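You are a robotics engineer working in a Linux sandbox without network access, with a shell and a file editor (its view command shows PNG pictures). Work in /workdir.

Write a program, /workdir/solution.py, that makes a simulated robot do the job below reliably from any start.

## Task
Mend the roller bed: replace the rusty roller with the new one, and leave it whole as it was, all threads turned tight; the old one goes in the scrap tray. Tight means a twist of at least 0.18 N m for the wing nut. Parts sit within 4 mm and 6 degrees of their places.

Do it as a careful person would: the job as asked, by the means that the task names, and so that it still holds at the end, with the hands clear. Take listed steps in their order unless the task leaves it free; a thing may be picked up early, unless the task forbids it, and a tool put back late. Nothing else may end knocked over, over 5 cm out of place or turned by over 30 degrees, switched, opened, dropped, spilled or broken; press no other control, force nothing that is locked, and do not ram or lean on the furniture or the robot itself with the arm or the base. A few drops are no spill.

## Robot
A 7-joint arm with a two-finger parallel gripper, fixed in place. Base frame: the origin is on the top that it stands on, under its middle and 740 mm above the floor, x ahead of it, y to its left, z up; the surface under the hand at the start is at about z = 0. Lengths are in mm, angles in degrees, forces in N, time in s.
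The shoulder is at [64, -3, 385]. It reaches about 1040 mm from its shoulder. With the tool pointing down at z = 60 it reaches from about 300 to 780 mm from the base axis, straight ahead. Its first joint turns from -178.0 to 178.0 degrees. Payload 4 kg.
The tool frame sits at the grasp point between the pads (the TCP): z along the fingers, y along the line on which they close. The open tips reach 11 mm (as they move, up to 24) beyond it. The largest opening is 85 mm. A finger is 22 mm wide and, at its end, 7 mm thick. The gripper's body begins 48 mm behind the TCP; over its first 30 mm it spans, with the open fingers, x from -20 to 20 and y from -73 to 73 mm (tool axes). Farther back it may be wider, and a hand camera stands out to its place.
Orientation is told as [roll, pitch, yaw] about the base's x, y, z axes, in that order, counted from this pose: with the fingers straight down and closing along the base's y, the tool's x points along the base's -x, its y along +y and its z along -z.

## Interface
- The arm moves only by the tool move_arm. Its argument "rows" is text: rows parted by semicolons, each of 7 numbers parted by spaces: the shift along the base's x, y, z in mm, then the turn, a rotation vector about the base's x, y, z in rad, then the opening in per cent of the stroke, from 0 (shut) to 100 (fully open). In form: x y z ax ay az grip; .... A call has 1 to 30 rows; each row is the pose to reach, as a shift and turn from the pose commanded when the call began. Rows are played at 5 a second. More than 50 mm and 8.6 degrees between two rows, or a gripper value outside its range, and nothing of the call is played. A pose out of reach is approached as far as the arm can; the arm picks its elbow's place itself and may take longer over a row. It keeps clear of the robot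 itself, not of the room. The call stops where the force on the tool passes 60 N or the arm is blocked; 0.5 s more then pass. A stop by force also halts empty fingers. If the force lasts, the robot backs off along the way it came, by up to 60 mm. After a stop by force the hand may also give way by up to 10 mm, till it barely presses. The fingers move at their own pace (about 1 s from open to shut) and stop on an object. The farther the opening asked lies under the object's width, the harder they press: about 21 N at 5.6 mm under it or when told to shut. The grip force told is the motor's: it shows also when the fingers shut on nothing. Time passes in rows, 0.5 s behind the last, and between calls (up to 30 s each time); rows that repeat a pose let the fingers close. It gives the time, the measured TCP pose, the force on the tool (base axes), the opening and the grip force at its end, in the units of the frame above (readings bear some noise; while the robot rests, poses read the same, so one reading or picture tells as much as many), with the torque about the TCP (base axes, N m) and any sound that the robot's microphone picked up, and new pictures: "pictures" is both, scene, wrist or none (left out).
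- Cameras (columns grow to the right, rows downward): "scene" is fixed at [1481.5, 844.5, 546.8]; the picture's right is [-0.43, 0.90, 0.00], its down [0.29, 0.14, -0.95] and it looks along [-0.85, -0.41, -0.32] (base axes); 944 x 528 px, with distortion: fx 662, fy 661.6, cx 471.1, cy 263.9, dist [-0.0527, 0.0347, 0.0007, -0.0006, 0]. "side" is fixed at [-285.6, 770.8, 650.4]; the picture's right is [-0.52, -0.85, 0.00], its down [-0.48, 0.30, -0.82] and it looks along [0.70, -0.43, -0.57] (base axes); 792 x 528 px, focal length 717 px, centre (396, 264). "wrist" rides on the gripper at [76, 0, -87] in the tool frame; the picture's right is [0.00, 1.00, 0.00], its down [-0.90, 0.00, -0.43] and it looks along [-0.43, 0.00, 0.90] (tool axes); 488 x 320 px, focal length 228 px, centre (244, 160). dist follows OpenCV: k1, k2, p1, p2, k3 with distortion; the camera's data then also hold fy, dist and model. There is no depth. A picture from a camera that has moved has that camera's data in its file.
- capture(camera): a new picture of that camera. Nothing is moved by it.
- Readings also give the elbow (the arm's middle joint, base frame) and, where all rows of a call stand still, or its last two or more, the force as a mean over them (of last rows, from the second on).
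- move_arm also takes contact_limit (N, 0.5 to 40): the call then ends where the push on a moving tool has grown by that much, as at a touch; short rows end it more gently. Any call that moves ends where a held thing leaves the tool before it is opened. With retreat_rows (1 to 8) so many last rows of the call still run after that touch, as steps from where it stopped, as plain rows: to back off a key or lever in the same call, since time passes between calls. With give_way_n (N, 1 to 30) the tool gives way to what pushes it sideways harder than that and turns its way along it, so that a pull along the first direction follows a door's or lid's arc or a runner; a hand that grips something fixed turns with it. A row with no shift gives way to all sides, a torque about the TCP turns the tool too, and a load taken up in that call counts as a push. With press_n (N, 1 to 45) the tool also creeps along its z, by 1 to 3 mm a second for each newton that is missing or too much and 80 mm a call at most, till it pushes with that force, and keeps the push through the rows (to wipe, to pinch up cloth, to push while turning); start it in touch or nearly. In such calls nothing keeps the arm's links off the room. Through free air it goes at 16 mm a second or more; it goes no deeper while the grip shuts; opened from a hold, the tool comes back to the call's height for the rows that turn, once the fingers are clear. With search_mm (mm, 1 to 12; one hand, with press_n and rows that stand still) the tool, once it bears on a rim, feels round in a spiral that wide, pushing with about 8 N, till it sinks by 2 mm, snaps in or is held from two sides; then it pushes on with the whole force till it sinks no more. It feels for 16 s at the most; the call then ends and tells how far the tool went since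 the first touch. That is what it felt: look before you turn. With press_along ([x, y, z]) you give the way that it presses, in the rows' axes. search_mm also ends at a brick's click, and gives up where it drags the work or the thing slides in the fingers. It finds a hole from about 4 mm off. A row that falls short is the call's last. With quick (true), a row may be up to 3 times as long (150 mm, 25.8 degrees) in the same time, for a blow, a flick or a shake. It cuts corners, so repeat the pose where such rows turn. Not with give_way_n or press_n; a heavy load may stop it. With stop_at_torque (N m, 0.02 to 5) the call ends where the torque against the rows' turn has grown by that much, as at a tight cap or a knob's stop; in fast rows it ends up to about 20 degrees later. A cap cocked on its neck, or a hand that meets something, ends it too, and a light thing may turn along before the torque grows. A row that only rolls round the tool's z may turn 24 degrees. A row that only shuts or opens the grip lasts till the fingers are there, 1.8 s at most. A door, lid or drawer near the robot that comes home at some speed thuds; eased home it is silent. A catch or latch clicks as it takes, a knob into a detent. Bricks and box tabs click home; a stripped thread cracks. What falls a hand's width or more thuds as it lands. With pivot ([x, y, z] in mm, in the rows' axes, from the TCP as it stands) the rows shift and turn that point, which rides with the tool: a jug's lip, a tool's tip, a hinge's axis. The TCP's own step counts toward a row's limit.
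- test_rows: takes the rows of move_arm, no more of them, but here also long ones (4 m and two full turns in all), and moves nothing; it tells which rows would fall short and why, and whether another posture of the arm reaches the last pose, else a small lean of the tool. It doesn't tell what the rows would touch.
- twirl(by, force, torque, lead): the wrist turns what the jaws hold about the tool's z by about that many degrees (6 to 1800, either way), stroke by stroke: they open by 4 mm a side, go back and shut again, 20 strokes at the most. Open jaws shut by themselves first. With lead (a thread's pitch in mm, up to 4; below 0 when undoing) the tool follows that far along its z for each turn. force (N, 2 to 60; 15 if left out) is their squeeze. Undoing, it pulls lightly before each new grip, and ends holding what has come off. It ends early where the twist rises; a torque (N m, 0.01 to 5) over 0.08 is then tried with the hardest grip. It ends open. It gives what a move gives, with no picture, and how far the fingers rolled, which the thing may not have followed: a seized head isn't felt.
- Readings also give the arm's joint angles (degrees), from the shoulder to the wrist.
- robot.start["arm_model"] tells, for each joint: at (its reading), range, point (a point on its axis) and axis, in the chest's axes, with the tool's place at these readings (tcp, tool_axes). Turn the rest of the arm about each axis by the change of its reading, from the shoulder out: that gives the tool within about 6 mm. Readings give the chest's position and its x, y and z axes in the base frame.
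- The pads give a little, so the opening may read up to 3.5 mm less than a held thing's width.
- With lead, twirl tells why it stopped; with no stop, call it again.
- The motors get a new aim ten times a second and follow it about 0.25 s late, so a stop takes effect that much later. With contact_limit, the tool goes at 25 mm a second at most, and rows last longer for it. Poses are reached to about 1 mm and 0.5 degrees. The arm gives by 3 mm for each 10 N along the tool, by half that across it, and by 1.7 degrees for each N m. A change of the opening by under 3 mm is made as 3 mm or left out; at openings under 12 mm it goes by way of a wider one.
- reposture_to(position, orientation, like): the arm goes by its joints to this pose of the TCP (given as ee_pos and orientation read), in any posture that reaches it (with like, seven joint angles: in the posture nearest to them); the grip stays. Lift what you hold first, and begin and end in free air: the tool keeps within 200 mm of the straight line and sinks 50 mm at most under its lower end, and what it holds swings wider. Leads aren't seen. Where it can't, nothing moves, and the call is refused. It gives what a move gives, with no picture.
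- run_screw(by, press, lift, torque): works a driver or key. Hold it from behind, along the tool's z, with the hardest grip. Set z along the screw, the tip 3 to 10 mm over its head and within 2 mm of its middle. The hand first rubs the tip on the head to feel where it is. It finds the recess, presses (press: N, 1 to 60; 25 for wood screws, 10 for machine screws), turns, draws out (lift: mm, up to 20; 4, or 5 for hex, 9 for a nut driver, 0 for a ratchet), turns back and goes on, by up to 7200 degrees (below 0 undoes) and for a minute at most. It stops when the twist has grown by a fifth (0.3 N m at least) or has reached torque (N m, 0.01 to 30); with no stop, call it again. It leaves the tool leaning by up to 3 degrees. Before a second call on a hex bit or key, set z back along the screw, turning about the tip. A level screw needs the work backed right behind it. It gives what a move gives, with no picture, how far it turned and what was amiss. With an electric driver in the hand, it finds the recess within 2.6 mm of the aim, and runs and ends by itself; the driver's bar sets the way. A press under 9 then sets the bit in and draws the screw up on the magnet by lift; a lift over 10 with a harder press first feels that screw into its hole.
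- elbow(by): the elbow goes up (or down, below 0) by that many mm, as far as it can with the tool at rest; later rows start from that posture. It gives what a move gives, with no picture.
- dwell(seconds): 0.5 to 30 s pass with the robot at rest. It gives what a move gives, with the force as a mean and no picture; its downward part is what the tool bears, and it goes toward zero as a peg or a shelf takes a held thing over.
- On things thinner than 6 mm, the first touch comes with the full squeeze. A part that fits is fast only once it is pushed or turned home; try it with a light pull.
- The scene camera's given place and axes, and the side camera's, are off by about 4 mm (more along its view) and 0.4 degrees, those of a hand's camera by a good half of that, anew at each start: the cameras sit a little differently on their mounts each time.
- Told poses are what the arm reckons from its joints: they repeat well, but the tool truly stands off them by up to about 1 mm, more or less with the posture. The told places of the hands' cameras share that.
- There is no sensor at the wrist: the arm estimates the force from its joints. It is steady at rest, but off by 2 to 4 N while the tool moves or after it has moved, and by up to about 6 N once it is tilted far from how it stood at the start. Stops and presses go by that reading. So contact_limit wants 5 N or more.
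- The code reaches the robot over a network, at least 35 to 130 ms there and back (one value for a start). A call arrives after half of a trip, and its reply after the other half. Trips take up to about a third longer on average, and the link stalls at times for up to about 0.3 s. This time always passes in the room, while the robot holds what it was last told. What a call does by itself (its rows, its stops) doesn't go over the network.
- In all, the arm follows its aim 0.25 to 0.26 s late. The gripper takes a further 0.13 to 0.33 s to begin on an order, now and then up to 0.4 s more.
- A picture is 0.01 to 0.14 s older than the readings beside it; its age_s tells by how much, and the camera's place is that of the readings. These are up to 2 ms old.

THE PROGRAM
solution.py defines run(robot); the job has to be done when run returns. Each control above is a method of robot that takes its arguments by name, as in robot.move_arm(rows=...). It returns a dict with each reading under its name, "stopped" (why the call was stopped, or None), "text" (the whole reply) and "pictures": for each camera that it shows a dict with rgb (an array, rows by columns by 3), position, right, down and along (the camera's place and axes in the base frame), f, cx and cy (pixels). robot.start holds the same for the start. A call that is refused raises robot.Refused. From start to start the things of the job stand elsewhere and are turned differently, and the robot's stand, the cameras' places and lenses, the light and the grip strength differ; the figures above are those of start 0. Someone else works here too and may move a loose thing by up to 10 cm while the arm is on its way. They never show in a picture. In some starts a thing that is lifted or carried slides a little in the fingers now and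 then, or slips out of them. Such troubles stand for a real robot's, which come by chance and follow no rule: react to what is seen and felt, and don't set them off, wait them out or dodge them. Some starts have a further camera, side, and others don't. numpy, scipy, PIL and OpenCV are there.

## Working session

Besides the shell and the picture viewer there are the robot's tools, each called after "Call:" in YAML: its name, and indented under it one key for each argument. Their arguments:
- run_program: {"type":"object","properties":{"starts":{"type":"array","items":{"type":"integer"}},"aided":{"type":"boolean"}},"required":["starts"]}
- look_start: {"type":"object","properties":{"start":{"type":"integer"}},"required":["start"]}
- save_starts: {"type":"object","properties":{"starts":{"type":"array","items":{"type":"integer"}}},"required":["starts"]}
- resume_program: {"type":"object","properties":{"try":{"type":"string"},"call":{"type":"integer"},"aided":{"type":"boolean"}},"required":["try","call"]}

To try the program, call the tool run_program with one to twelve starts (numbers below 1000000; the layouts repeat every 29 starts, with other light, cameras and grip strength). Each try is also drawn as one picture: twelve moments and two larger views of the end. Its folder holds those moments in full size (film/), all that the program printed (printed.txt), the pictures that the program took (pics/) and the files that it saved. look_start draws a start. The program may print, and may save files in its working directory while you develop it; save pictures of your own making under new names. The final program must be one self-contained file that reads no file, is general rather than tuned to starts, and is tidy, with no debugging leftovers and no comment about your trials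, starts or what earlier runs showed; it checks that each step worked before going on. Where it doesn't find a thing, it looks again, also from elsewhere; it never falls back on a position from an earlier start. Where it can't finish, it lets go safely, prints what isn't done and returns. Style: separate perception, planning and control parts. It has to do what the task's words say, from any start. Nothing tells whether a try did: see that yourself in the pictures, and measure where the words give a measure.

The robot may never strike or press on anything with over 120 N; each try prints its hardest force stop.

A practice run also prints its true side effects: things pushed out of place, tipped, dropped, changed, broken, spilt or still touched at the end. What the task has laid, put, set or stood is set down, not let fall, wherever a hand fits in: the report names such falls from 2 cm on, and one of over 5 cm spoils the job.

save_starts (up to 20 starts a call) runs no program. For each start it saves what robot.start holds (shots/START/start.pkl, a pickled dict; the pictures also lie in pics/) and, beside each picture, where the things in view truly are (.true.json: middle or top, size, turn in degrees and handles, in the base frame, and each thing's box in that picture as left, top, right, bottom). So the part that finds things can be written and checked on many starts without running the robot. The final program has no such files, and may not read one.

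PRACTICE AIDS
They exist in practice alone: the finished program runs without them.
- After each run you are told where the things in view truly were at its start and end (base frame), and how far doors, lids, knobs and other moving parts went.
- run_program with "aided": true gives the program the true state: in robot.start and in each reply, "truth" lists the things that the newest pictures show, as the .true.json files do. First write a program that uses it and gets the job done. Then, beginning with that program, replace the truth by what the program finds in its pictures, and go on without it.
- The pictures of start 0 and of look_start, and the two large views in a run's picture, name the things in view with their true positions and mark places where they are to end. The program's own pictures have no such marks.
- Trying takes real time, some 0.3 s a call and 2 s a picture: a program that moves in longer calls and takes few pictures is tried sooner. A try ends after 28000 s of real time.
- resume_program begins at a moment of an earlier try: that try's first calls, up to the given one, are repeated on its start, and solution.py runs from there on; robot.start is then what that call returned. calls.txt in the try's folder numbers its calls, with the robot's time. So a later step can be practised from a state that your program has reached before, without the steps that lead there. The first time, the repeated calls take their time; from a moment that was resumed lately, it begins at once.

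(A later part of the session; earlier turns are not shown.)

```bash
cd /workdir; cat src/20_plan.py
```

```text
# ======================================================================================
# Planning: reach, room and paths
# ======================================================================================

TOOL_DOWN = np.diag([-1.0, 1.0, -1.0])
SHOULDER, WRIST_TO_TCP = np.array([60.0, 0.0, 385.0]), 309.5
EASY_REACH, MOST_REACH, MOST_WRIST_ANGLE = 700.0, 722.0, 135.0
FAR_OUT = 730.0         # beyond this the arm brakes badly on its way down
HOVER, HIGH_UP = 45.0, 370.0


def bearing(point):
    return float(np.degrees(np.arctan2(point[1] - SHOULDER[1], point[0] - SHOULDER[0])))


def hand_down(point, heading):
    """The tool pointing down, with its camera side toward `heading`."""
    return Pose(point, turn("z", heading + 180) @ TOOL_DOWN)


def wrist_angle(tool):
    """About how far the last joint stands from the middle of its range."""
    return wrap(tool.yaw - bearing(tool.p))


def wrist_place(tool):
    """Where the wrist is as seen from the shoulder, and how near the robot's body lets it come there."""
    wrist = tool.backed(WRIST_TO_TCP).p
    return wrist - SHOULDER, float(np.interp(bearing(wrist), (45, 115, 150, 180), (262, 330, 330, 300)))


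def strain(tool):
    """How hard a pose is for the arm: 0 if easy, infinite if it is out of reach."""
    wrist, least = wrist_place(tool)
    reach, out, angle = np.linalg.norm(wrist), np.hypot(*wrist[:2]), abs(wrist_angle(tool))
    if out < least or reach > MOST_REACH or angle > MOST_WRIST_ANGLE:
        return np.inf
    return 0.5 * max(0.0, reach - EASY_REACH) + 0.3 * max(0.0, least + 30 - out) + 0.5 * max(0.0, angle - 100)


def leans(tool):
    """Whether the hand leans so far that the arm, left to itself, would drop its elbow."""
    return tool.tilt < 160


def may_flip_wrist(tool):
    """Low near the base the wrist passes through its straight position; with the elbow aside it comes out flipped."""
    return np.hypot(*wrist_place(tool)[0][:2]) < 440 and tool.p[2] < 200


def within_reach(tool):
    """A pose, shifted in or out as far as the arm needs."""
    wrist, least = wrist_place(tool)
    out = np.hypot(*wrist[:2])
    wanted = np.clip(out, least - 5, np.sqrt(max((MOST_REACH + 5) ** 2 - wrist[2] ** 2, least ** 2)))
    return tool.shifted(wrist * (1, 1, 0) * (wanted / out - 1))


SIGHT_LINE = Solids([Box((-3, -3, 15), (3, 3, 115), Pose((0, 0, 12), turn("y", 142)))])     # from the pads to the camera


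class World:
    """What is known of the work place."""

    def __init__(self):
        self.bed = self.bench = None
        self.fixed, self.things, self.blocked = list(STAND_BOXES), [], []

    def boxes(self, *without):
        return self.fixed + [box for thing in self.things if thing not in without for box in thing.boxes]

    def leeway(self, points):
        """How far points lie within the strip along the bed that the wrist keeps to. Tall things may stand behind the bench."""
        return 340 - np.abs(self.bed.local(points)[..., 1])

    def obstacles(self, *without):
        """All that the hand has to keep clear of, the bench top included."""
        return Solids(self.boxes(*without) + [Box.standing(4000, 4000, 0, foot=-100)])


def line(start, end, step=30.0):
    """Poses along a straight move."""
    count = int(max(1, np.ceil(start.distance(end) / step), np.ceil(start.angle(end) / 7)))
    return [start.toward(end, k / count) for k in range(1, count + 1)]


def arc(start, end, step=30.0, bulge=0.0):
    """Poses along a move around the shoulder that turns the wrist the way its range allows."""
    swing = wrap(bearing(end.p) - bearing(start.p))
    spin = swing + wrist_angle(end) - wrist_angle(start)

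    def swung(pose, around, about):
        return Pose(SHOULDER + turn("z", around) @ (pose.p - SHOULDER), turn("z", about) @ pose.R)

    rest = swung(end, -swing, -spin)
    radius = max(np.linalg.norm((pose.p - SHOULDER)[:2]) for pose in (start, end))
    length = np.hypot(start.distance(rest), np.radians(swing) * radius) + 2.5 * abs(bulge)
    count = int(max(1, np.ceil(length / step), np.ceil((abs(spin) + start.angle(rest)) / 7)))
    aside = bulge * np.cross((0, 0, 1), end.p - start.p) / max(start.distance(end), 100)
    return [within_reach(swung(start.toward(rest, t), swing * t, spin * t).shifted(aside * np.sin(np.pi * t)))
            for t in np.arange(1, count + 1) / count]


def cheapest(options, extra):
    """Of (cost, option) pairs, the one whose cost with the dearer test `extra` is least; (inf, None) if none will do."""
    best, least = None, np.inf
    for cost, option in sorted(options, key=lambda pair: pair[0]):
        if cost >= least:
            break
        cost += extra(option)
        if cost < least:
            best, least = option, cost
    return least, best


def tightness(gap, least, easy):
    """The cost of a gap: 0 from `easy` on, infinite below `least`."""
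    return np.inf if gap < least else 4.0 * max(0.0, easy - gap)


def plan_route(start, end, riding, obstacles):
    """The legs of a low and free way from one pose to another: up, across and down; short ones if the hand leans far."""
    riding = Solids(riding)
    wanted = np.clip(min(riding.gap(start, obstacles), riding.gap(end, obstacles)) - 0.5, 4, 10)

    def across(height, bulge, step):
        return arc(start.at_height(height), end.at_height(height), step, bulge)

    def extra(way):
        poses = [within_reach(start.at_height(way[0]))] + across(*way, 12)
        return 10 * tightness(min(riding.gap(pose, obstacles) for pose in poses), 0, wanted)

    low = max(start.p[2], end.p[2])
    _, way = cheapest([(rise + 0.5 * abs(bulge), (low + rise, bulge)) for rise in range(0, max(int(440 - low), 1), 10)
                       for bulge in (0, -50, 50, -100, 100)], extra)
    if way is None:
        raise Blocked("there is no free way for the hand")
    top_start, top_end = start.at_height(way[0]), end.at_height(way[0])
    down = line(top_end, end, 30 if np.linalg.norm((end.p - SHOULDER)[:2]) < FAR_OUT else 6)
    legs = [(start, top_start, line(start, top_start)), (top_start, top_end, across(*way, 30)), (top_end, end, down)]
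    legs = [[within_reach(pose) for pose in poses] for begin, finish, poses in legs if not begin.near(finish, 0.2, 0.1)]
    if min(start.tilt, end.tilt) < 135:
        legs = [leg[i:i + 4] for leg in legs for i in range(0, len(leg), 4)]
    return legs


def free_height(world, thing, pose):
    """How far over a pose a thing is free of all else, such as a stud that runs through it."""
    body, obstacles = Solids(thing.kind.boxes), world.obstacles(thing)
    return next((height for height in np.arange(35.0, 140.0, 2.0) if body.gap(pose.raised(height), obstacles) > 5), HOVER)


def open_above(body, pose, obstacles):
    """Whether a body can come straight down to a pose."""
    return all(body.gap(pose.raised(height), obstacles) > 3 for height in (20, 45, 70, 95, 130))


def plan_look(point, distance, heading, riding, obstacles):
    """A pose from which the hand camera sees a point, with the hand as near in line with `heading` as may be."""
    options, riding = [], Solids(riding)
    outward = turn("z", bearing(point))
    for spin, lean, more in itertools.product(range(-180, 180, 30), (0, -12, 12, -24, -36), (0, 40, 80, 130, 200)):
        axes = outward @ turn("y", lean) @ outward.T @ hand_down(point, heading + spin).R
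        tool = Pose(point, axes).backed(distance + more)
        options.append((0.2 * abs(wrap(spin, 180)) + 0.02 * abs(wrist_angle(tool)) + 2 * abs(lean) + 0.5 * more + strain(tool), tool))
    return cheapest(options, lambda tool: tightness(riding.gap(tool, obstacles), 12, 12))[1]


# ======================================================================================
# Planning: grips and places
# ======================================================================================

@dataclass
class Grip:
    """A way to take a thing: its pose, turned as its symmetry allows, and its pose in the tool's frame."""
    pose: Pose
    hold: Pose
    opening: float

    @property
    def tool(self):
        return self.pose @ self.hold.inverse()


def usual_hold(kind, flip=0, along=0.0, higher=0.0, pitch=0.0):
    """A thing's pose in the tool's frame; `flip` is 180 for the hand the other way round."""
    x, y, z = np.add(kind.grip, (along, 0, higher))
    return hand_down((-x if flip and kind.symmetric else x, y, z), flip).turned("y", pitch).inverse()


def usual_opening(kind):
    return kind.width + (14 if kind.round else 18)


def rolled(kind, pose):
    """(cost, pose) for the poses of a thing that differ only by a roller's turn about its axis."""
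    return [(1.5 * abs(roll), pose.turned("x", roll)) for roll in (range(-39, 40, 3) if kind.round else [0])]


def alike(kind, pose):
    """(cost, pose) for the poses in which a thing looks the same. Bars keep their way round if they can."""
    flips = [(0, pose)] + [(250 if kind in (GUIDE, BRIDGE) else 10, pose.turned("z", 180))] * kind.symmetric
    return [(cost + more, other) for cost, flipped in flips for more, other in rolled(kind, flipped)]


def level(kind, pose):
    """A roller's pose with its frame turned upright about its axis."""
    return pose.turned("x", -np.degrees(np.arctan2(pose.R[2, 1], pose.R[2, 2]))) if kind.round else pose


def hand_cost(tool, opening, obstacles):
    """The cost of bringing the open hand to a pose along its axis. Its boxes are generous, so at a pinch they may touch."""
    hand = Solids(hand_boxes(opening))
    room = min(hand.gap(tool.backed(back), obstacles) + 0.1 * back for back in (0, 15, 30, HOVER))
    return tightness(room, -2.5, 5.0) + 100 * max(0.0, 1.0 - room)


def plan_grip(world, thing, onward):
    """The best free grip of a thing, or None. `onward(hold)` is the cost of what is to follow."""
    kind, obstacles, options, later = thing.kind, world.obstacles(thing), [], {}
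    for flip, askew, along, higher, pitch in itertools.product(
            (0, 180), (0, -15, 15, -30, 30) if kind is NUT else (0,), (0,) if thing.seated else kind.shifts,
            (0, 5) if kind.round else (0, 2.5), (0, -10, 10, -20, 20)):
        hold = usual_hold(kind, flip, along, higher, pitch).turned("z", askew)
        tool = hold.inverse()
        for cost, pose in rolled(kind, thing.pose):
            cost += 1.5 * abs(askew)
            cost += abs(along) * (1 if kind.round else 4) + higher * (2 if kind.round else 20) + 2.5 * abs(pitch)
            cost += strain(pose @ tool) + strain((pose @ tool).backed(HOVER))
            options += [(cost + 2 * less, Grip(pose, hold, usual_opening(kind) - less)) for less in (0, 4, 8)]

    def extra(grip):
        cost = hand_cost(grip.tool, grip.opening, obstacles) + 60 * (SIGHT_LINE.gap(grip.tool, obstacles) < 0)
        if cost < np.inf and grip.hold not in later:
            later[grip.hold] = min(400.0, onward(grip.hold))
        return cost + later.get(grip.hold, 0.0)

    return cheapest(options, extra)[1]


def plan_setting(world, thing, hold, goal):
    """The cost and the pose, alike to `goal`, in which a held thing is best set down."""
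    obstacles, tool = world.obstacles(thing), hold.inverse()
    options = [(cost + strain(pose @ tool) + strain((pose @ tool).raised(70)), pose) for cost, pose in alike(thing.kind, goal)]
    return cheapest(options, lambda pose: hand_cost(pose @ tool, thing.kind.width + 10, obstacles))


def free_places(world, thing, kind, near, boxes, step, yaws):
    """(cost, level pose) for the places on the bench that have room for a thing.

    They are to be near, and the way there is to lead over bare bench, where a slip does no harm.
    """
    bench, bed = world.bench, moved([Box.standing(GUIDE_SIZE[0], 2 * RAIL_Y, RAIL_TOP)], world.bed)
    room, edge = bench.room_map(boxes + bed), bench.distance_map(bench.top)
    unsafe = ((bench.room_map(world.boxes(thing) + bed) < 20) | (edge < 35)).astype(np.float32)
    centres = disc(world.bed.p, bench.REACH - 40, step)
    centres = centres[(read(room, bench.cells(centres)) > 15) & (read(edge, bench.cells(centres)) > 20)]
    ways = near.p + (centres - near.p)[:, None] * np.linspace(0, 1, 24)[:, None]
    far = np.linalg.norm((centres - near.p)[:, :2], axis=1) * (1 + 2.5 * read(unsafe, bench.cells(ways)).mean(1))
    far += 2 * np.maximum(0, 80 - world.leeway(centres))
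    poses = with_yaws(centres, near.yaw + yaws)
    half = np.max([box.points().max(0) for box in kind.boxes], 0)
    spine = bench.cells(placed(poses, grid(np.linspace(-1, 1, 13) * (half[0] - half[1] / 2), [0], [0])))
    spare_room, spare_edge = (read(distances, spine).min(1) - half[1] for distances in (room, edge))
    bare = read(bench.bare.astype(np.float32), spine).mean(1)
    costs = (np.add.outer(far, 0.6 * np.abs(yaws)).ravel()
             + 4 * np.maximum(0, 32 - spare_room) + 4 * np.maximum(0, 50 - spare_edge) + 400 * (1 - bare))
    fit = (spare_room > 7) & (spare_edge > 12) & (bare > 0.6)
    return [(cost, (*row, kind.lying_z)) for cost, row in zip(costs[fit], poses[fit])]


def places_on_bed(world, kind, near):
    """(cost, level pose) for a side guide that lies across the outer rollers, or the bridge across the guides."""
    poses = [Pose.flat(end * x, 0, 90, GUIDE_TOP) for x in range(45, 116, 10) for end in (-1, 1) if kind is BRIDGE]
    for first, last, shift in grid(range(-60, 61, 15), range(-60, 61, 15), range(-32, 33, 16)) if kind is GUIDE else ():
        yaw = np.degrees(np.arctan2(last - first, SLOTS_X[-1] - SLOTS_X[0]))
        poses.append(Pose.flat(0, (first + last) / 2, yaw, SLOT_Z + ROLLER_RADIUS) @ Pose((shift, 0, 0)))
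    poses = [(300 + 2 * abs(wrap(pose.yaw, 90)), world.bed @ pose.turned("z", flip)) for pose in poses for flip in (0, 180)]
    return [(cost + pose.distance(near), (*pose.p[:2], pose.yaw, pose.p[2])) for cost, pose in poses]


def retaking_cost(kind, pose, obstacles):
    """The cost of taking a thing from a pose with the hand upright."""
    tools = [pose @ usual_hold(kind, flip).inverse() for flip in (0, 180)]
    return min(strain(tool) + strain(tool.raised(90)) + hand_cost(tool, usual_opening(kind) - 4, obstacles) for tool in tools)


def plan_freeing(world, thing):
    """For a thing that lies too close to others: any Grip of it, and the tool's way that draws it into the open."""
    kind, obstacles, grips = thing.kind, world.obstacles(thing), []
    corners = np.concatenate([box.points() for box in kind.boxes])
    centre = corners.mean(0) * (1, 1, 0) if kind.small else np.multiply(kind.grip, (0, 1, 0))
    heights = (10, 16) if kind.round else np.maximum(corners[:, 2].max() + np.array([4, 14]), 26)
    for yaw, along, height, pitch, spare in itertools.product(
            range(0, 360, 15 if kind.small else 180), [0] if kind.small else np.linspace(-0.65, 0.65, 13) * kind.reach,
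            heights, (0, -15, 15), (12, 5)):
        tool = hand_down(centre + (along, 0, height), yaw).turned("y", pitch)
        width = np.ptp(tool.local(corners)[:, 1]) if kind.small else kind.width
        grips.append((0.3 * abs(along) + 3 * height + abs(pitch) - 3 * spare + strain(thing.pose @ tool) + 100,
                      Grip(thing.pose, tool.inverse(), width + spare)))
    _, grip = cheapest(grips, lambda grip: hand_cost(grip.tool, grip.opening, obstacles))
    if grip is None or thing.pose.p[2] > kind.lying_z + 8:
        return None, None
    start, edge = grip.tool.raised(3), world.bench.distance_map(world.bench.top)
    riding = Solids(hand_boxes(grip.opening) + moved(kind.boxes, grip.hold))
    least = min(riding.gap(start, obstacles), 2) - 0.5

    def extra(pose):
        end = (pose @ grip.hold.inverse()).raised(3)
        if strain(end) == np.inf or any(riding.gap(at, obstacles) < least for at in line(start, end, 8)):
            return np.inf
        return 2 * retaking_cost(kind, pose, obstacles) + tightness(float(read(edge, world.bench.cells(pose.p))), 20, 45)

    _, pose = cheapest([(np.linalg.norm(shift) + abs(spin) / 3, thing.pose.shifted(shift).turned("z", spin))
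                        for shift in disc((0, 0), 96, 8) for spin in ((0, -45, 45, -90, 90) if kind.small else (0,))], extra)
    return grip, pose and (pose @ grip.hold.inverse()).raised(3)


def plan_parking(world, thing, near, holds):
    """A place on the bench where a thing, in one of the holds, can be set down; None if there is none.

    It leaves room for the others and for the hand at each of them.
    """
    kind, others = thing.kind, [other for other in world.things if other is not thing]
    waiting = [box for other in others if other.parking for box in moved(other.kind.boxes, other.parking)]
    hands = Solids([box for other in others if other.kind.width for pose in (other.pose, other.parking) if pose
                    for box in moved(finger_boxes(usual_opening(other.kind)), pose @ usual_hold(other.kind).inverse())])
    boxes = world.boxes(*([] if thing.seated else [thing])) + waiting + world.blocked
    obstacles, on_the_way = Solids(boxes), world.obstacles(*[other for other in world.things if other.seated], thing)
    body, hand = Solids(kind.boxes), Solids(hand_boxes(usual_opening(kind)))
    tools = [(cost, hold.inverse(), Solids(hand_boxes(kind.width) + moved(kind.boxes, hold))) for cost, hold in holds]

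    def extra(row):
        pose, least = Pose.flat(*row), np.inf
        for cost, tool, riding in tools:
            there = pose @ tool
            cost += 2 * strain(there)
            if cost >= least or strain(there.raised(130)) == np.inf:
                continue
            if body.gap(pose, hands) < 5 or not open_above(body, pose, obstacles):
                break
            cost += tightness(min(hand.gap(at, obstacles) for at in (there, there.raised(HOVER))), 6, 20)
            if cost < least and thing.seated:
                way = arc((near.at_height(STUD_TOP + 10) @ tool), there.raised(STUD_TOP + 10), 25)
                cost += 150 * any(riding.gap(at, on_the_way) < 5 for at in way)
            least = min(least, cost)
        return least + (retaking_cost(kind, pose, obstacles) if kind.upright and least < np.inf else 0)

    step, yaws = (8, np.arange(-120, 121, 30 if kind is NUT else 7.5)) if thing.seated else (16, np.arange(-180, 180, 15))
    _, best = cheapest(free_places(world, thing, kind, near, boxes, step, yaws), extra)
    return best and Pose.flat(*best)


def plan_waiting(world, bars, nuts):
    """Choose where the parts that are to come off the bed will wait; the long ones first, in an order that leaves room for all."""
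    for order in itertools.permutations(bars):
        for thing in bars + nuts:
            thing.parking = None
        for thing in list(order) + nuts:
            holds = [(8 * abs(pitch), usual_hold(thing.kind, flip, pitch=pitch)) for flip in (0, 180) for pitch in (0, -20, 20)]
            holds = [(cost + strain(thing.pose @ hold.inverse()), hold) for cost, hold in holds]
            thing.parking = plan_parking(world, thing, thing.pose, [pair for pair in holds if pair[0] < np.inf])
            if thing.parking is None:
                break
        else:
            return
    raise Trouble("there is no room on the bench for the parts")


def tipping_hold(kind, hold):
    """For a toppled part in the hand: where it will stand, in the tool's frame, if let go well past its tipping point.

    A nut on both its wings is too far over for that; it is first brought to lie on its side.
    """
    down = unit(-kind.standing.R[2] * (1, 1, 0))
    spin = Rotation.from_rotvec(np.radians(92 if kind.overturned else 30) * np.cross((0, 0, 1), down)).as_matrix()
    return hold @ kind.standing @ Pose().swung(kind.upright.boxes[0].high[1] * down, spin).inverse()


def tipping_cost(kind, hold):
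    """Infinite if the leaning hand would meet the bench before the toppled part does."""
    hand = moved(hand_boxes(kind.width), tipping_hold(kind, hold).inverse())
    return tightness(min(box.points()[:, 2].min() for box in hand), -2, 0)


def drawn_back(tool):
    """A leaning hand, moved level away from what it held."""
    return tool.shifted(-30 * tool.R[:, 2] * (1, 1, 0))


def plan_tipping(world, thing, hold):
    """Where a toppled part in this hold is to stand up, and the tool's pose for that; None if there is no room."""
    kind, upright, boxes = thing.kind, thing.kind.upright, world.boxes(thing) + world.blocked
    near, obstacles = thing.pose @ kind.standing, Solids(boxes)
    body, hand, forearm = Solids(upright.boxes), Solids(hand_boxes(kind.width + 7)), Solids([Box.standing(170, 170, 100)])
    tools = [Pose.flat(0, 0, flip) @ tipping_hold(kind, hold.turned("z", flip)).inverse() for flip in (0, 180)[:1 + kind.symmetric]]

    def extra(option):
        pose = Pose.flat(*option[0])
        tool, over = pose @ option[1], 10.0 * (pose.p[2] > 0)
        cost = strain(tool) + strain(drawn_back(tool)) + strain(drawn_back(tool).raised(110))
        if cost == np.inf or body.gap(pose.raised(over), obstacles) < 7 or not open_above(body, pose, obstacles):
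            return np.inf
        cost += tightness(min(hand.gap(at.raised(up), obstacles) for at in (tool, drawn_back(tool)) for up in (over, HOVER)), 6, 20)
        wrist = drawn_back(tool).backed(WRIST_TO_TCP).p
        cost += tightness(forearm.gap(Pose(wrist), obstacles), 0, 30) + tightness(world.leeway(wrist), 0, 60)
        return cost + (retaking_cost(upright, pose, obstacles) if cost < np.inf else 0)

    places = free_places(world, thing, upright, near, boxes, 12, np.arange(-180, 180, 10)) + places_on_bed(world, upright, near)
    _, best = cheapest([(cost, (row, tool)) for cost, row in places for tool in tools], extra)
    return best and (Pose.flat(*best[0]), Pose.flat(*best[0]) @ best[1])


def plan_scrapping(world, roller, hold, tray):
    """The cost and the pose in which a held roller is let go in the tray, as low as the leaning hand allows."""
    hand, body, tool = Solids(hand_boxes(roller.kind.width + 8)), Solids(ROLLER_BOXES), hold.inverse()
    obstacles, around, walls = world.obstacles(roller), Solids(world.boxes(roller, tray)), Solids(tray.boxes[:4])
    options = []
    for along, across, yaw in itertools.product((0, -8, 8, -16, 16, -22, 22), range(-32, 33, 8), (0, -10, 10)):
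        goal = tray.pose @ Pose.flat(along, across, yaw, TRAY_FLOOR + ROLLER_RADIUS)
        cost = abs(along) + 0.5 * abs(across) + 2 * abs(yaw) + tightness(body.gap(goal, walls), 2.5, 12)
        if cost < np.inf and open_above(body, goal, around):
            options += [(cost + more + strain(pose @ tool) + strain((pose @ tool).raised(HOVER)), pose)
                        for more, pose in alike(roller.kind, goal)]
    options = [(cost + 4 * lift, pose.raised(lift)) for cost, pose in options if cost < np.inf for lift in range(0, 18, 2)]
    return cheapest(options, lambda pose: tightness(hand.gap(pose @ tool, obstacles), 1.5, 3))
```

```bash
cd /workdir; cat src/30_control.py src/40_hand.py
```

```text
# ======================================================================================
# Control
# ======================================================================================

def tool_pose(reading):
    R = Rotation.from_euler("xyz", reading["orientation"], degrees=True).as_matrix()
    return Pose(reading["ee_pos"], R @ TOOL_DOWN)


class Arm:
    """Moves the tool to poses in the base frame. `pose` is where it is, `aim` where it was told to be."""

    STROKE, MOST_ROWS = 85.0, 30
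    STILL = (np.zeros(3), np.zeros(3))

    def __init__(self, robot):
        self.robot, self.mount = robot, np.zeros(6)
        self.note(robot.start)
        self.aim, self.samples = self.pose, 1
        self.opening = min(self.width, self.STROKE)

    def note(self, reading):
        self.reading, self.pose, self.joints = reading, tool_pose(reading), reading["joint angles"]
        self.width, self.lift, self.twist = reading["gripper_width"], reading["force"][2], reading["wrist_torque"][2]

    def call(self, control, **arguments):
        try:
            self.note(control(**arguments))
        except self.robot.Refused as refusal:
            raise Blocked(f"the robot refused a move ({refusal})") from refusal

    def play(self, steps, **options):
        """One call; steps are (shift, rotation vector) from the aim. True if the last one was reached."""
        grip = float(np.clip(100 * self.opening / self.STROKE, 0, 100))
        rows = ";".join(" ".join(f"{v:.4f}" for v in (*shift, *spin, grip)) for shift, spin in steps)
        self.call(self.robot.move_arm, rows=rows, **options)
        shift, spin = steps[-1]
        goal = Pose(self.aim.p + shift, Rotation.from_rotvec(spin).as_matrix() @ self.aim.R)
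        stopped = self.reading["stopped"]
        if not stopped and goal.near(self.pose, 10, 5):
            self.aim = goal
            return True
        if "row's line" in (stopped or "") and np.any(shift):
            self.aim = self.aim.toward(goal, np.dot(self.pose.p - self.aim.p, shift) / np.dot(shift, shift))
        else:
            self.aim, self.samples = self.pose, 1
        return False

    def settle(self):
        """After a move through free air: let the measured pose correct what is known of the aim."""
        self.samples = min(self.samples + 1, 6)
        self.aim = self.aim.toward(self.pose, 1 / self.samples)

    def follow(self, poses, **options):
        """Pass through closely spaced poses. True if the last one was reached."""
        poses = list(poses)
        while poses:
            steps = []
            while poses and len(steps) < self.MOST_ROWS and (not steps or self.aim.angle(poses[0]) < 170):
                pose = poses.pop(0)
                steps.append((pose.p - self.aim.p, Rotation.from_matrix(pose.R @ self.aim.R.T).as_rotvec()))
            if not self.play(steps, **options):
                return False
        return True

    def move(self, target):
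        return self.follow(line(self.aim, target))

    def feel(self, target, force):
        """Move straight and slowly, stopping at a push of this force. True if the target was reached."""
        return self.follow(line(self.aim, target), contact_limit=force)

    def roll(self, degrees, rise=0.0, step=20.0, **options):
        """Turn the upright tool about its axis, anticlockwise from above. True if it got all the way."""
        count = int(np.ceil(abs(degrees) / step))
        return self.play([(np.array([0, 0, rise * t]), np.array([0, 0, np.radians(degrees * t)]))
                          for t in np.arange(1, count + 1) / count], **options)

    def seek_hole(self, force, spread):
        """Press down and feel round in a spiral till what is held sinks in."""
        self.play([self.STILL] * 2, press_n=force, search_mm=spread)
        self.aim, self.samples = self.pose, 0

    def raise_elbow(self, within):
        """Bring the elbow within some degrees of the upright plane through the shoulder and the wrist."""
        for _ in range(4):
            if abs(self.joints[2]) > within:
                self.call(self.robot.elbow, by=100)

    @property
    def wrist_flipped(self):
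        return self.joints[5] < 0

    def unflip_wrist(self):
        """Take the usual posture for the pose that the tool is in. The hand swings out on the way."""
        like = [bearing(self.pose.p), 20, 0, 100, 0, 60, wrist_angle(self.pose)]
        self.call(self.robot.reposture_to, position=self.reading["ee_pos"], orientation=self.reading["orientation"], like=like)
        self.aim, self.samples = self.pose, 1

    def set_opening(self, opening):
        """Drive the fingers to an opening and wait till they rest; returns their width."""
        self.opening = opening
        for _ in range(3):
            before = self.width
            self.play([self.STILL])
            if abs(self.width - opening) < 3.5 or abs(self.width - before) < 0.3 or (opening == 0 and self.gripping):
                break
        return self.width

    @property
    def gripping(self):
        return self.reading["grip_force"] > 12

    def look(self):
        """What the hand camera sees past the fingers."""
        self.play([self.STILL], pictures="wrist")
        return View(self.reading["pictures"]["wrist"], self.mount).behind(moved(finger_boxes(self.width), self.pose), wholly=True)

    def fixed_views(self):
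        """New pictures of the cameras in the room."""
        return [View(self.robot.capture(camera=name)["pictures"][name]) for name in self.robot.start["pictures"] if name != "wrist"]


# ======================================================================================
# Skills: looking, taking and putting
# ======================================================================================

class Worker:
    """Handles things with the arm, checks each step and keeps the world up to date."""

    TOUCH, PUSH, PULL = 8.0, 12.0, 25.0
    NUDGES = [(0, 0, 0), (0, 0, 0), (0.9, 0, 0), (-0.9, 0, 0), (0, 0.9, 0), (0, -0.9, 0), (0, 0, 0.5), (0, 0, -0.5),
              (1.8, 0, 0), (-1.8, 0, 0), (0, 1.8, 0), (0, -1.8, 0)]

    def __init__(self, arm, world):
        self.arm, self.world = arm, world
        self.held = self.hold = None

    # ---- moving ----

    @property
    def held_pose(self):
        return level(self.held.kind, self.arm.pose @ self.hold)

    def riding(self):
        return hand_boxes(self.arm.width) + (moved(self.held.kind.boxes, self.hold) if self.held else [])

    def release(self):
        """Note that the held thing is out of the hand, and lies on the bench under it."""
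        thing, pose = self.held, self.held_pose
        thing.pose, self.held = Pose.flat(*pose.p[:2], pose.yaw, thing.kind.lying_z), None
        return thing

    def check_hold(self):
        if self.held and self.arm.width < self.held.kind.width - 5:
            raise Lost(self.release())

    def travel(self, target):
        for leg in plan_route(self.arm.aim, target, self.riding(), self.world.obstacles(self.held)):
            arrived = self.arm.follow(leg)
            self.check_hold()
            if not arrived:
                raise Blocked("the hand did not get through")
            self.arm.settle()
            if may_flip_wrist(self.arm.aim) and may_flip_wrist(target):
                self.arm.raise_elbow(12)
            elif leans(self.arm.aim):
                self.arm.raise_elbow(35)

    def mend_posture(self):
        """Undo a flip of the wrist, high over all things."""
        if self.arm.wrist_flipped:
            self.travel(within_reach(self.arm.aim.at_height(HIGH_UP)))
        if self.arm.wrist_flipped:
            self.arm.raise_elbow(35)
            self.arm.unflip_wrist()

    def feel(self, target, force):
        arrived = self.arm.feel(target, force)
        self.check_hold()
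        return arrived

    def back_off(self):
        """Draw the hand back from what it is at; if it is not carrying anything, it opens first."""
        arm = self.arm
        if not self.held and arm.opening == 0:
            arm.set_opening(min(arm.width + 12, Arm.STROKE))
        arm.feel(within_reach(arm.aim.raised(HOVER) if self.held else arm.aim.backed(HOVER)), self.PULL)

    # ---- looking ----

    def look_for(self, thing):
        """A view that heeds what all else that is known hides."""
        view = self.arm.look().behind(self.world.boxes(thing, self.held))
        self.check_hold()
        return view.behind(moved(self.held.kind.boxes, self.held_pose), wholly=True) if self.held else view

    def look_from(self, point, distance, heading, thing):
        """A view of a point from about this distance, or None if the hand cannot get there."""
        tool = plan_look(point, distance, heading, self.riding(), self.world.obstacles(self.held))
        if tool is None:
            return None
        try:
            self.travel(tool)
        except Blocked:
            return None
        return self.look_for(thing)

    def locate(self, thing):
        """Find a thing that is not where it was: from above that place, from higher up, then from all around."""
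        kind, last, others = thing.kind.upright or thing.kind, thing.pose, Solids(self.world.boxes(thing))
        first, close, spread = (190, 110, 20) if kind is NUT else (280, 190, 60)
        looks = [(last.p * (1, 1, 0), first, 170), (last.p * (1, 1, 0), 330, 300)]
        looks += [(self.world.bed(offset), first + 30, 220) for offset in grid((0, -260, 260), (-130, 190), [0])]
        if not self.held:
            self.arm.set_opening(Arm.STROKE)
        for point, distance, radius in looks:
            view = self.look_from(point, distance, last.yaw + 90, thing)
            seen = view and search_fallen([view], kind, point, radius, others)
            if not seen or seen.quality < 0.55:
                continue
            views = [self.look_from(seen.pose.p, close, seen.pose.yaw + angle, thing) for angle in (90, 30)]
            seen = search_fallen([other for other in views if other] + [view], kind, seen.pose.p, spread, others)
            if seen and seen.quality > SURE:
                turned = seen.kind.symmetric and abs(wrap(seen.pose.yaw - last.yaw)) > 90
                thing.kind, thing.pose, thing.lost = seen.kind, level(seen.kind, seen.pose.turned("z", 180 * turned)), False
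                if thing.seat and self.in_seat(thing, thing.pose):
                    thing.pose = thing.seat
                return
        raise Trouble(f"the {kind.name} is nowhere to be seen")

    @staticmethod
    def in_seat(thing, pose):
        pose = level(thing.kind, pose.turned("z", 180 * (abs(wrap(pose.yaw - thing.seat.yaw)) > 90)))
        return pose.near(thing.seat, 5 if thing.kind.round else 3.5, 4)

    def inspect(self):
        """See how the held thing lies in the fingers now. False if that is not clear."""
        view = self.arm.look()
        self.check_hold()
        hold = None if self.held.kind.upright else find_in_hand(view, self.arm.pose, self.held.kind, self.hold)
        self.hold = hold or self.hold
        return hold is not None

    # ---- taking ----

    def still_there(self, thing, grip, distance):
        """Look at a thing that is about to be taken, and correct the grip if it lies nearly as expected."""
        if thing.seated:
            return True
        seen = recheck([self.look_for(thing)], thing.kind, grip.pose)
        if seen is None or not seen.near(grip.pose, distance, 30 if thing.kind.small else 6):
            return False
        grip.pose, thing.pose = seen, level(thing.kind, seen)
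        return True

    def close_on(self, thing, grip):
        """Bring the hand to a grip, making sure that the thing is there, and shut the fingers; returns their width."""
        arm = self.arm
        arm.set_opening(grip.opening)
        self.travel(grip.tool.backed(HOVER))
        if not self.still_there(thing, grip, 7):
            raise Lost(thing)
        arm.move(grip.tool.backed(HOVER - 10))
        arm.feel(grip.tool, self.PUSH)
        if arm.pose.distance(grip.tool) > 3.5 or not self.still_there(thing, grip, 4):
            raise Lost(thing)
        return arm.set_opening(0)

    def draw_free(self, thing):
        """Draw a thing that lies too close to others into the open, and find it there."""
        arm, (grip, end) = self.arm, plan_freeing(self.world, thing)
        if end is None:
            raise Trouble(f"the hand cannot get at the {thing.kind.name}")
        if self.close_on(thing, grip) > 2 and arm.feel(arm.aim.raised(3), self.PULL):
            arm.feel(end, self.PULL)
            arm.feel(arm.aim.raised(-3), self.TOUCH)
            thing.pose = level(thing.kind, arm.pose @ grip.hold)
        raise Lost(thing)

    def take(self, thing, onward):
        """Grip a thing and lift it clear. `onward(hold)` is the cost of what is to follow."""
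        grip = plan_grip(self.world, thing, onward) or self.draw_free(thing)
        if abs(self.close_on(thing, grip) - thing.kind.width) > 3:
            raise Lost(thing)
        self.held, self.hold = thing, self.arm.pose.inverse() @ grip.pose
        self.inspect()
        self.lift()

    def lift(self):
        thing, start = self.held, self.arm.aim
        height, thing.pose = free_height(self.world, thing, thing.pose), copy.copy(thing.pose)
        for x, y, _ in self.NUDGES:
            if self.feel(start.shifted((x, y, height)), self.PULL):
                if not self.inspect():
                    self.feel(within_reach(self.arm.aim.raised(15)), self.PULL)
                return
            self.arm.move(self.arm.aim.raised(-2))
        self.arm.feel(start, self.TOUCH)
        self.held = None
        raise Lost(thing)

    # ---- putting ----

    def let_go(self, spare=10.0):
        """Open the fingers a little and draw the hand back; returns the pose in which the thing was left."""
        pose, thing = self.held_pose, self.release()
        self.arm.set_opening(thing.kind.width + spare)
        self.arm.move(within_reach(self.arm.aim.backed(HOVER)))
        return pose

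    def hover_over(self, goal, height):
        """Bring the held thing over a goal; returns the pose, alike to the goal, that it is to take, or None."""
        _, pose = plan_setting(self.world, self.held, self.hold, goal)
        if pose:
            self.travel((pose @ self.hold.inverse()).raised(height))
        return pose

    def touch_down(self, tool):
        """Lower the hand to about a pose, till it meets something."""
        for _ in range(3):
            if self.feel(tool.raised(-4), self.TOUCH) or self.arm.pose.p[2] < tool.p[2] + 1.5:
                return

    def park(self):
        """Set the held thing down on a free place of the bench."""
        thing = self.held
        if thing.parking and Solids(thing.kind.boxes).gap(thing.parking, Solids(self.world.boxes(thing))) < 4:
            thing.parking = None
        for _ in range(4):
            thing.parking = thing.parking or plan_parking(self.world, thing, self.held_pose, [(0, self.hold)])
            if thing.parking is None:
                break
            pose = self.hover_over(thing.parking, HOVER)
            if pose:
                self.inspect()
                tool = pose @ self.hold.inverse()
                self.arm.move(tool.raised(HOVER - 5))
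                self.touch_down(tool)
                self.inspect()
                if self.held_pose.p[2] < pose.p[2] + (12 if thing.kind.small else 5):
                    self.let_go()
                    return
                self.feel(tool.raised(HOVER), self.PULL)
                self.world.blocked += moved(thing.kind.boxes, thing.parking)
            thing.parking = None
        raise Trouble(f"the {thing.kind.name} could not be set down")

    def stand_up(self, thing):
        """Take a part that lies on its side, lean the hand and let the part tip onto its foot."""
        arm, kind = self.arm, thing.kind
        self.take(thing, lambda hold: tipping_cost(kind, hold))
        if tipping_cost(kind, self.hold) == np.inf:
            thing.parking = None
            self.park()
            return
        plan = plan_tipping(self.world, thing, self.hold)
        if plan is None:
            raise Trouble(f"there is no room to stand the {kind.name} up")
        place, tool = plan
        self.travel(tool.raised(HOVER))
        self.touch_down(tool.raised(5.5 if kind.overturned else 0))
        self.release()
        thing.kind, thing.pose = kind.upright, place
        arm.set_opening(kind.width + 7)
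        arm.feel(drawn_back(arm.aim).raised(2), self.PULL)
        arm.feel(arm.aim.raised(HOVER), self.PULL)
        self.locate(thing)

    def insert(self):
        """Lower the held part into its seat on the bed and let it go there."""
        thing = self.held
        height = above = free_height(self.world, thing, thing.seat)
        pose = self.hover_over(thing.seat, height + 3)
        if pose is None:
            raise Setback(f"the {thing.kind.name} cannot be fitted as it is held")
        for x, y, yaw in self.NUDGES:
            self.inspect()
            tool = (pose @ Pose.flat(x, y, yaw)) @ self.hold.inverse()
            self.feel(tool.raised(above), self.PULL)
            self.feel(tool.raised(-4), self.PUSH)
            self.inspect()
            above = self.held_pose.p[2] - pose.p[2]
            if above < 2.5:
                thing.pose = self.let_go()
                return
            above += 4
            self.feel(self.arm.aim.raised(4), self.PULL)
        self.feel((pose @ self.hold.inverse()).raised(height - HOVER), self.PULL)
        raise Setback(f"the {thing.kind.name} does not go into its seat")

    def see_again(self, thing):
        """Where a thing that has just been let go is seen to lie."""
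        pose, quality = fit_edges([self.arm.look()], thing.kind.outline, thing.pose, (4, 4, 4, 0, 2, 2))
        if quality < 0.55:
            raise Lost(thing)
        return pose
```

```bash
cd /workdir; cat src/45_nuts.py src/50_job.py
```

```text
# ======================================================================================
# Skills: the wing nuts
# ======================================================================================

class NutTurner:
    """Turns a wing nut on its stud in half turns of the wrist, gripping the hub along the wings."""

    SWING, OPENING = 90.0, 50.0
    THREAD_ANGLE = 360 * (THREAD_TOP - BRIDGE_TOP) / PITCH
    AIMED_TWIST, LEAST_TWIST = 0.6, 0.35

    def __init__(self, worker, nut):
        self.worker, self.arm, self.nut = worker, worker.arm, nut

    def tool_at(self, angle, foot):
        """The tool at a wrist angle, on the nut with its foot at this height."""
        stud = self.nut.seat.p
        return hand_down((stud[0], stud[1], max(foot, stud[2]) + NUT.grip[2]), bearing(stud) + angle)

    @property
    def on_stud(self):
        return self.nut.pose.distance(self.nut.seat) < THREAD_TOP - BRIDGE_TOP + 1

    def grip(self):
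        if not 13 < self.arm.set_opening(0) < NUT_SIZE[0] + 3:
            raise Lost(self.nut)

    def reach(self):
        """Come down on the nut on its stud and grip it."""
        arm, worker, foot = self.arm, self.worker, self.nut.pose.p[2]
        arm.set_opening(self.OPENING)
        worker.travel(self.tool_at(0, foot).raised(HOVER))
        wings = find_wings(arm.look(), self.nut.pose)
        tool = self.tool_at(wrap(wings - bearing(self.nut.seat.p) + 10, 180) - 10, foot)
        worker.travel(tool.raised(HOVER))
        arm.feel(tool, worker.PUSH)
        if arm.pose.distance(tool) > 3.5:
            raise Blocked("the fingers do not get down to the wing nut")
        self.grip()

    def felt_on_stud(self):
        """Whether a nut that was lost over its stud has fallen onto it."""
        nut, last = self.nut, self.nut.pose
        if np.linalg.norm((last.p - nut.seat.p)[:2]) > 25:
            return False
        try:
            nut.pose, nut.lost = nut.seat.at_height(THREAD_TOP), False
            self.reach()
        except Setback:
            nut.pose, nut.lost = last, True
        self.worker.back_off()
        return not nut.lost

    def regrip(self, angle, foot):
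        """Let go, turn the wrist back to an angle and take the nut again."""
        self.worker.held = None
        self.arm.set_opening(self.OPENING)
        if self.arm.aim.tilt < 179:
            self.arm.move(self.tool_at(wrist_angle(self.arm.aim), foot))
        if self.arm.roll(angle - wrist_angle(self.arm.aim)):
            self.arm.settle()
        self.arm.move(self.tool_at(angle, foot))
        self.grip()

    def rises(self):
        """Whether the nut follows a light pull; if it does not, the hand goes back down."""
        arm, aim, before = self.arm, self.arm.aim, self.arm.pose.p[2]
        for pull in (3, 5.5, 8):
            arm.move(aim.raised(pull))
            if arm.pose.p[2] - before > 1.5:
                return True
            if arm.lift < -4:
                break
        arm.move(aim)
        return False

    def undo(self):
        """Turn the nut off its thread and lift it off the stud."""
        arm, foot = self.arm, self.nut.pose.p[2]
        self.reach()
        for stroke in range(int(2 * self.THREAD_ANGLE / 180)):
            angle = self.SWING - wrist_angle(arm.aim)
            if not arm.roll(angle, PITCH * angle / 360, step=20 if stroke else 10, stop_at_torque=2.0):
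                raise Trouble("the wing nut is seized")
            foot = min(foot + PITCH * angle / 360, THREAD_TOP)
            self.nut.pose = self.nut.seat.at_height(foot)
            if foot > THREAD_TOP - 2.3 and self.rises() and self.lift_off():
                return
            self.regrip(-self.SWING, foot)
        raise Trouble("the wing nut does not come off")

    def lift_off(self):
        worker, aim = self.worker, self.arm.aim
        worker.held, worker.hold = self.nut, usual_hold(NUT)
        if worker.feel(aim.at_height(STUD_TOP + 12 + NUT.grip[2]), worker.PUSH):
            return True
        self.arm.move(aim.raised(-3))
        return False

    def bring(self):
        """Take the nut, from the bench or where it lies loose on its stud, and hold it over the thread."""
        worker = self.worker
        if self.on_stud:
            self.reach()
            worker.held, worker.hold = self.nut, usual_hold(NUT)
            return
        worker.take(self.nut, lambda hold: 0.0)
        heading = (self.tool_at(self.SWING, THREAD_TOP) @ worker.hold).yaw
        if not worker.hover_over(Pose.flat(*self.nut.seat.p[:2], heading, THREAD_TOP), STUD_TOP + 12 - THREAD_TOP):
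            raise Setback("the wing nut cannot be put on as it is held")

    def swing_to(self, angle, sink=0.0):
        """Turn the hand about the stud."""
        start, shares = self.arm.aim, np.linspace(0, 1, 25)[1:]
        by = angle - wrist_angle(start)
        if abs(by) > 20:
            self.arm.follow([start.swung(self.nut.seat.p, turn("z", by * t)).raised(-sink * t) for t in shares], stop_at_torque=0.6)
        self.worker.check_hold()

    def put_on(self):
        """Feel the nut down onto its thread and turn it till the thread has caught."""
        arm, worker = self.arm, self.worker
        self.bring()
        for _ in range(3):
            self.swing_to(self.SWING)
            tool = arm.aim.raised(THREAD_TOP - worker.held_pose.p[2])
            worker.feel(tool.raised(-3), worker.TOUCH)
            if arm.pose.p[2] > tool.p[2] + 2:
                worker.feel(arm.aim.raised(-4), worker.TOUCH)
            if arm.pose.p[2] > tool.p[2] + 3.5:
                arm.seek_hole(worker.TOUCH, 6)
            self.swing_to(-self.SWING, sink=PITCH)
            if not self.rises():
                worker.held, self.nut.pose = None, self.nut.seat.at_height(THREAD_TOP)
                return
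        raise Setback("the wing nut does not catch the thread")

    def tighten(self):
        """Turn a nut that has caught down the thread till it is tight."""
        arm, turned = self.arm, 90.0
        while turned < 2 * self.THREAD_ANGLE:
            self.regrip(self.SWING, THREAD_TOP - PITCH * turned / 360)
            step = 20 if turned < 0.8 * self.THREAD_ANGLE else 8
            arm.roll(-2 * self.SWING, -PITCH / 2, step, stop_at_torque=0.45)
            while arm.twist < self.AIMED_TWIST and wrist_angle(arm.aim) > 3 - self.SWING:
                arm.roll(-6 if arm.twist < 0.25 else -3)
            turned += self.SWING - wrist_angle(arm.aim)
            if arm.twist >= self.AIMED_TWIST:
                held_against = arm.twist
                arm.set_opening(self.OPENING)
                if held_against - arm.twist > self.LEAST_TWIST:
                    arm.move(arm.aim.raised(HOVER))
                    if turned < 0.7 * self.THREAD_ANGLE:
                        raise Trouble("the wing nut jams before it is down")
                    self.nut.pose = self.nut.seat
                    return
        raise Trouble("the wing nut does not get tight")


# ======================================================================================
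# The job
# ======================================================================================

class Job:
    """Takes stock and does the steps in their order."""

    def __init__(self, robot):
        self.arm, self.world = Arm(robot), World()
        self.worker = Worker(self.arm, self.world)
        self.nuts, self.guides = [], []
        self.bridge = self.rusty = self.new = self.tray = None

    # ---- taking stock ----

    def overview(self, point, angle):
        """A view from high over a point, or None if the arm cannot get there."""
        arm = self.arm
        outward = unit((point - SHOULDER) * (1, 1, 0))
        radius = np.clip(np.linalg.norm((point - SHOULDER)[:2]), 330, 630)
        tool = hand_down(SHOULDER + radius * outward, bearing(point) + angle).at_height(HIGH_UP)
        if not (arm.move(within_reach(arm.aim.at_height(HIGH_UP))) and arm.follow(arc(arm.aim, tool, 45))):
            return None
        arm.settle()
        return arm.look()

    def first_sight_of_bed(self):
        arm = self.arm
        views = [View(picture) for picture in arm.robot.start["pictures"].values()]
        for _ in range(2):
            places = [pose.p for pose in spot_bed(views)[:3]]
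            places += [SHOULDER + turn("z", swing) @ (arm.aim.p - SHOULDER) for swing in (0, -25, 25)]
            for place in places:
                view = self.overview(place, 0)
                bed = view and find_bed(view)
                if bed:
                    return bed
            views = arm.fixed_views()
        raise Trouble("the roller bed is nowhere to be seen")

    def find_around_bed(self, views, kind, needed):
        """A thing that stands around the bed; if it is needed and not in the views, look from other places."""
        bed, known = self.world.bed, self.world.boxes()
        pose = search([view.behind(known) for view in views], kind, bed.p, 560 if kind is TRAY else 460)
        for x, y, angle in [(x, y, angle) for y, angle in ((120, 90), (-80, -90)) for x in (330, -330)] if needed else ():
            view = None if pose else self.overview(bed((x, y, 0)), angle)
            views += [view] if view else []
            pose = pose or (view and search([view.behind(known) for view in views[::-1]], kind, bed((x, y, 0)), 330))
        if needed and not pose:
            raise Trouble(f"the {kind.name} is nowhere to be seen")
        return pose and Thing(kind, pose)

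    def survey(self):
        """Find the bed and all around it, and plan where the parts that come off will wait."""
        arm, world = self.arm, self.world
        arm.set_opening(Arm.STROKE)
        bed = self.first_sight_of_bed()
        views = [view for view in (self.overview(bed.p, angle) for angle in (-95, 0, 95)) if view]
        bed, arm.mount = calibrate(views, bed)
        self.take_stock(views, bed)
        for nut, angle in zip(self.nuts, (70, -70)):
            self.worker.travel(hand_down(nut.pose.p + (0, 0, 60), bearing(nut.pose.p) + angle))
            views.append(arm.look())
        bed, arm.mount = calibrate(views, bed)
        self.take_stock(views, bed)
        world.bench = Bench(views, bed)
        plan_waiting(world, self.guides + [self.bridge], self.nuts)

    def take_stock(self, views, bed):
        def part(kind, x, y, yaw, z):
            seat = bed @ Pose.flat(x, y, yaw, z)
            return Thing(kind, seat, seat)

        world, slot = self.world, find_rusty_slot(views, bed)
        self.nuts = [part(NUT, 0, y, 0, BRIDGE_TOP) for y in (-RAIL_Y, RAIL_Y)]
        self.guides = [part(GUIDE, 0, y, 0, RAIL_TOP) for y in (-RAIL_Y, RAIL_Y)]
        self.bridge, self.rusty = part(BRIDGE, 0, 0, 90, GUIDE_TOP), part(RUSTY_ROLLER, slot, 0, 90, SLOT_Z)
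        world.bed, world.things = bed, self.nuts + self.guides + [self.bridge, self.rusty]
        world.fixed = STAND_BOXES + moved(FRAME_BOXES, bed)
        world.fixed += [box for x in SLOTS_X if x != slot for box in part(NEW_ROLLER, x, 0, 90, SLOT_Z).boxes]
        found = {}
        for kind in (LEAFLET, TRAY, NEW_ROLLER, REST):
            found[kind] = self.find_around_bed(views, kind, needed=kind in (TRAY, NEW_ROLLER))
            world.things += [found[kind]] if found[kind] else []
        self.tray, self.new = found[TRAY], found[NEW_ROLLER]
        self.new.seat = self.rusty.seat
        if not found[REST] and self.new.pose.p[2] > ROLLER_RADIUS + 4:
            world.things.append(Thing(REST, self.new.pose.at_height(0)))

    # ---- the steps ----

    def persist(self, thing, step):
        """Do a step till it has worked. After a setback, first find the thing again and stand it up."""
        worker, setback = self.worker, None
        for _ in range(10):
            try:
                if worker.held:
                    worker.park()
                worker.mend_posture()
                if thing.lost and not (thing.kind is NUT and NutTurner(worker, thing).felt_on_stud()):
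                    worker.locate(thing)
                if thing.kind.upright:
                    worker.stand_up(thing)
                else:
                    step(thing)
                    return
            except Setback as latest:
                setback = latest
                worker.back_off()
        raise Trouble(setback or f"the {thing.kind.name} does not stand up")

    def setting_cost(self, thing, goal):
        return lambda hold: plan_setting(self.world, thing, hold, goal)[0] if goal else 0.0

    def remove(self, thing):
        turner = NutTurner(self.worker, thing)
        if thing.parking and thing.pose.near(thing.parking, 20, 45 if thing.kind is NUT else 5):
            return
        if thing.kind is NUT and turner.on_stud:
            turner.undo()
        else:
            self.worker.take(thing, self.setting_cost(thing, thing.parking))
        self.worker.park()

    def in_tray(self, pose):
        ends = self.tray.pose.local(pose(grid((-ROLLER_BODY / 2, ROLLER_BODY / 2), [0], [0])))
        return bool(np.all(np.abs(ends) < np.multiply(TRAY_SIZE, (0.5, 0.5, 0.9))))

    def scrap(self, roller):
        if not self.in_tray(roller.pose):
            self.worker.take(roller, lambda hold: plan_scrapping(self.world, roller, hold, self.tray)[0])
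            self.lay_in_tray(roller)
            roller.pose = self.worker.see_again(roller)
            if not self.in_tray(roller.pose):
                raise Lost(roller)

    def lay_in_tray(self, roller):
        arm, worker, tray = self.arm, self.worker, self.tray
        for _ in range(4):
            _, pose = plan_scrapping(self.world, roller, worker.hold, tray)
            if pose is None:
                break
            worker.travel((pose @ worker.hold.inverse()).raised(HOVER))
            seen = recheck([worker.look_for(tray)], TRAY, tray.pose)
            if seen and seen.near(tray.pose, 4, 2):
                worker.inspect()
                tool = pose @ worker.hold.inverse()
                worker.feel(tool, worker.TOUCH)
                if arm.pose.p[2] > tool.p[2] + 2:
                    worker.feel(tool, worker.TOUCH)
                worker.inspect()
                if worker.held_pose.near(level(roller.kind, pose), 7, 5):
                    worker.let_go(spare=8)
                    roller.pose = level(roller.kind, pose).at_height(TRAY_FLOOR + ROLLER_RADIUS)
                    return
                worker.feel(tool.raised(HOVER), worker.PULL)
            if seen:
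                tray.pose = seen
            else:
                worker.locate(tray)
        raise Setback("the rusty roller could not be laid in the tray")

    def fit(self, thing):
        worker = self.worker
        if not thing.seated:
            worker.take(thing, self.setting_cost(thing, thing.seat))
            worker.insert()
            if not worker.in_seat(thing, worker.see_again(thing)):
                raise Lost(thing)
        thing.pose, thing.parking = thing.seat, None

    def fasten(self, nut):
        turner = NutTurner(self.worker, nut)
        turner.put_on()
        turner.tighten()
        nut.parking = None

    def steps(self):
        """What is to be done, in order: (in words, thing, step)."""
        return ([("take off a wing nut", nut, self.remove) for nut in self.nuts]
                + [("take off the bridge", self.bridge, self.remove)]
                + [("take off a side guide", guide, self.remove) for guide in self.guides]
                + [("lay the rusty roller in the scrap tray", self.rusty, self.scrap),
                   ("fit the new roller", self.new, self.fit)]
                + [("put back a side guide", guide, self.fit) for guide in self.guides]
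                + [("put back the bridge", self.bridge, self.fit)]
                + [("turn a wing nut on and tight", nut, self.fasten) for nut in self.nuts])

    def withdraw(self):
        """Set down what is held, open the fingers and take the hand up and clear."""
        arm, worker = self.arm, self.worker
        try:
            if worker.held:
                worker.park()
        except Trouble:
            arm.feel(arm.aim.at_height(NUT.grip[2]), worker.TOUCH)
        worker.held = None
        worker.back_off()
        arm.move(within_reach(arm.aim.at_height(max(arm.aim.p[2], 260))))

    def run(self):
        to_do = [("find the things and mend the bed",)]
        try:
            self.survey()
            to_do = self.steps()
            while to_do:
                self.persist(*to_do[0][1:])
                to_do.pop(0)
        except Trouble as trouble:
            print(f"Stopped: {trouble}. Not done: " + "; ".join(step[0] for step in to_do) + ".")
        else:
            print("The roller bed is mended.")
        self.withdraw()


def run(robot):
    Job(robot).run()
```

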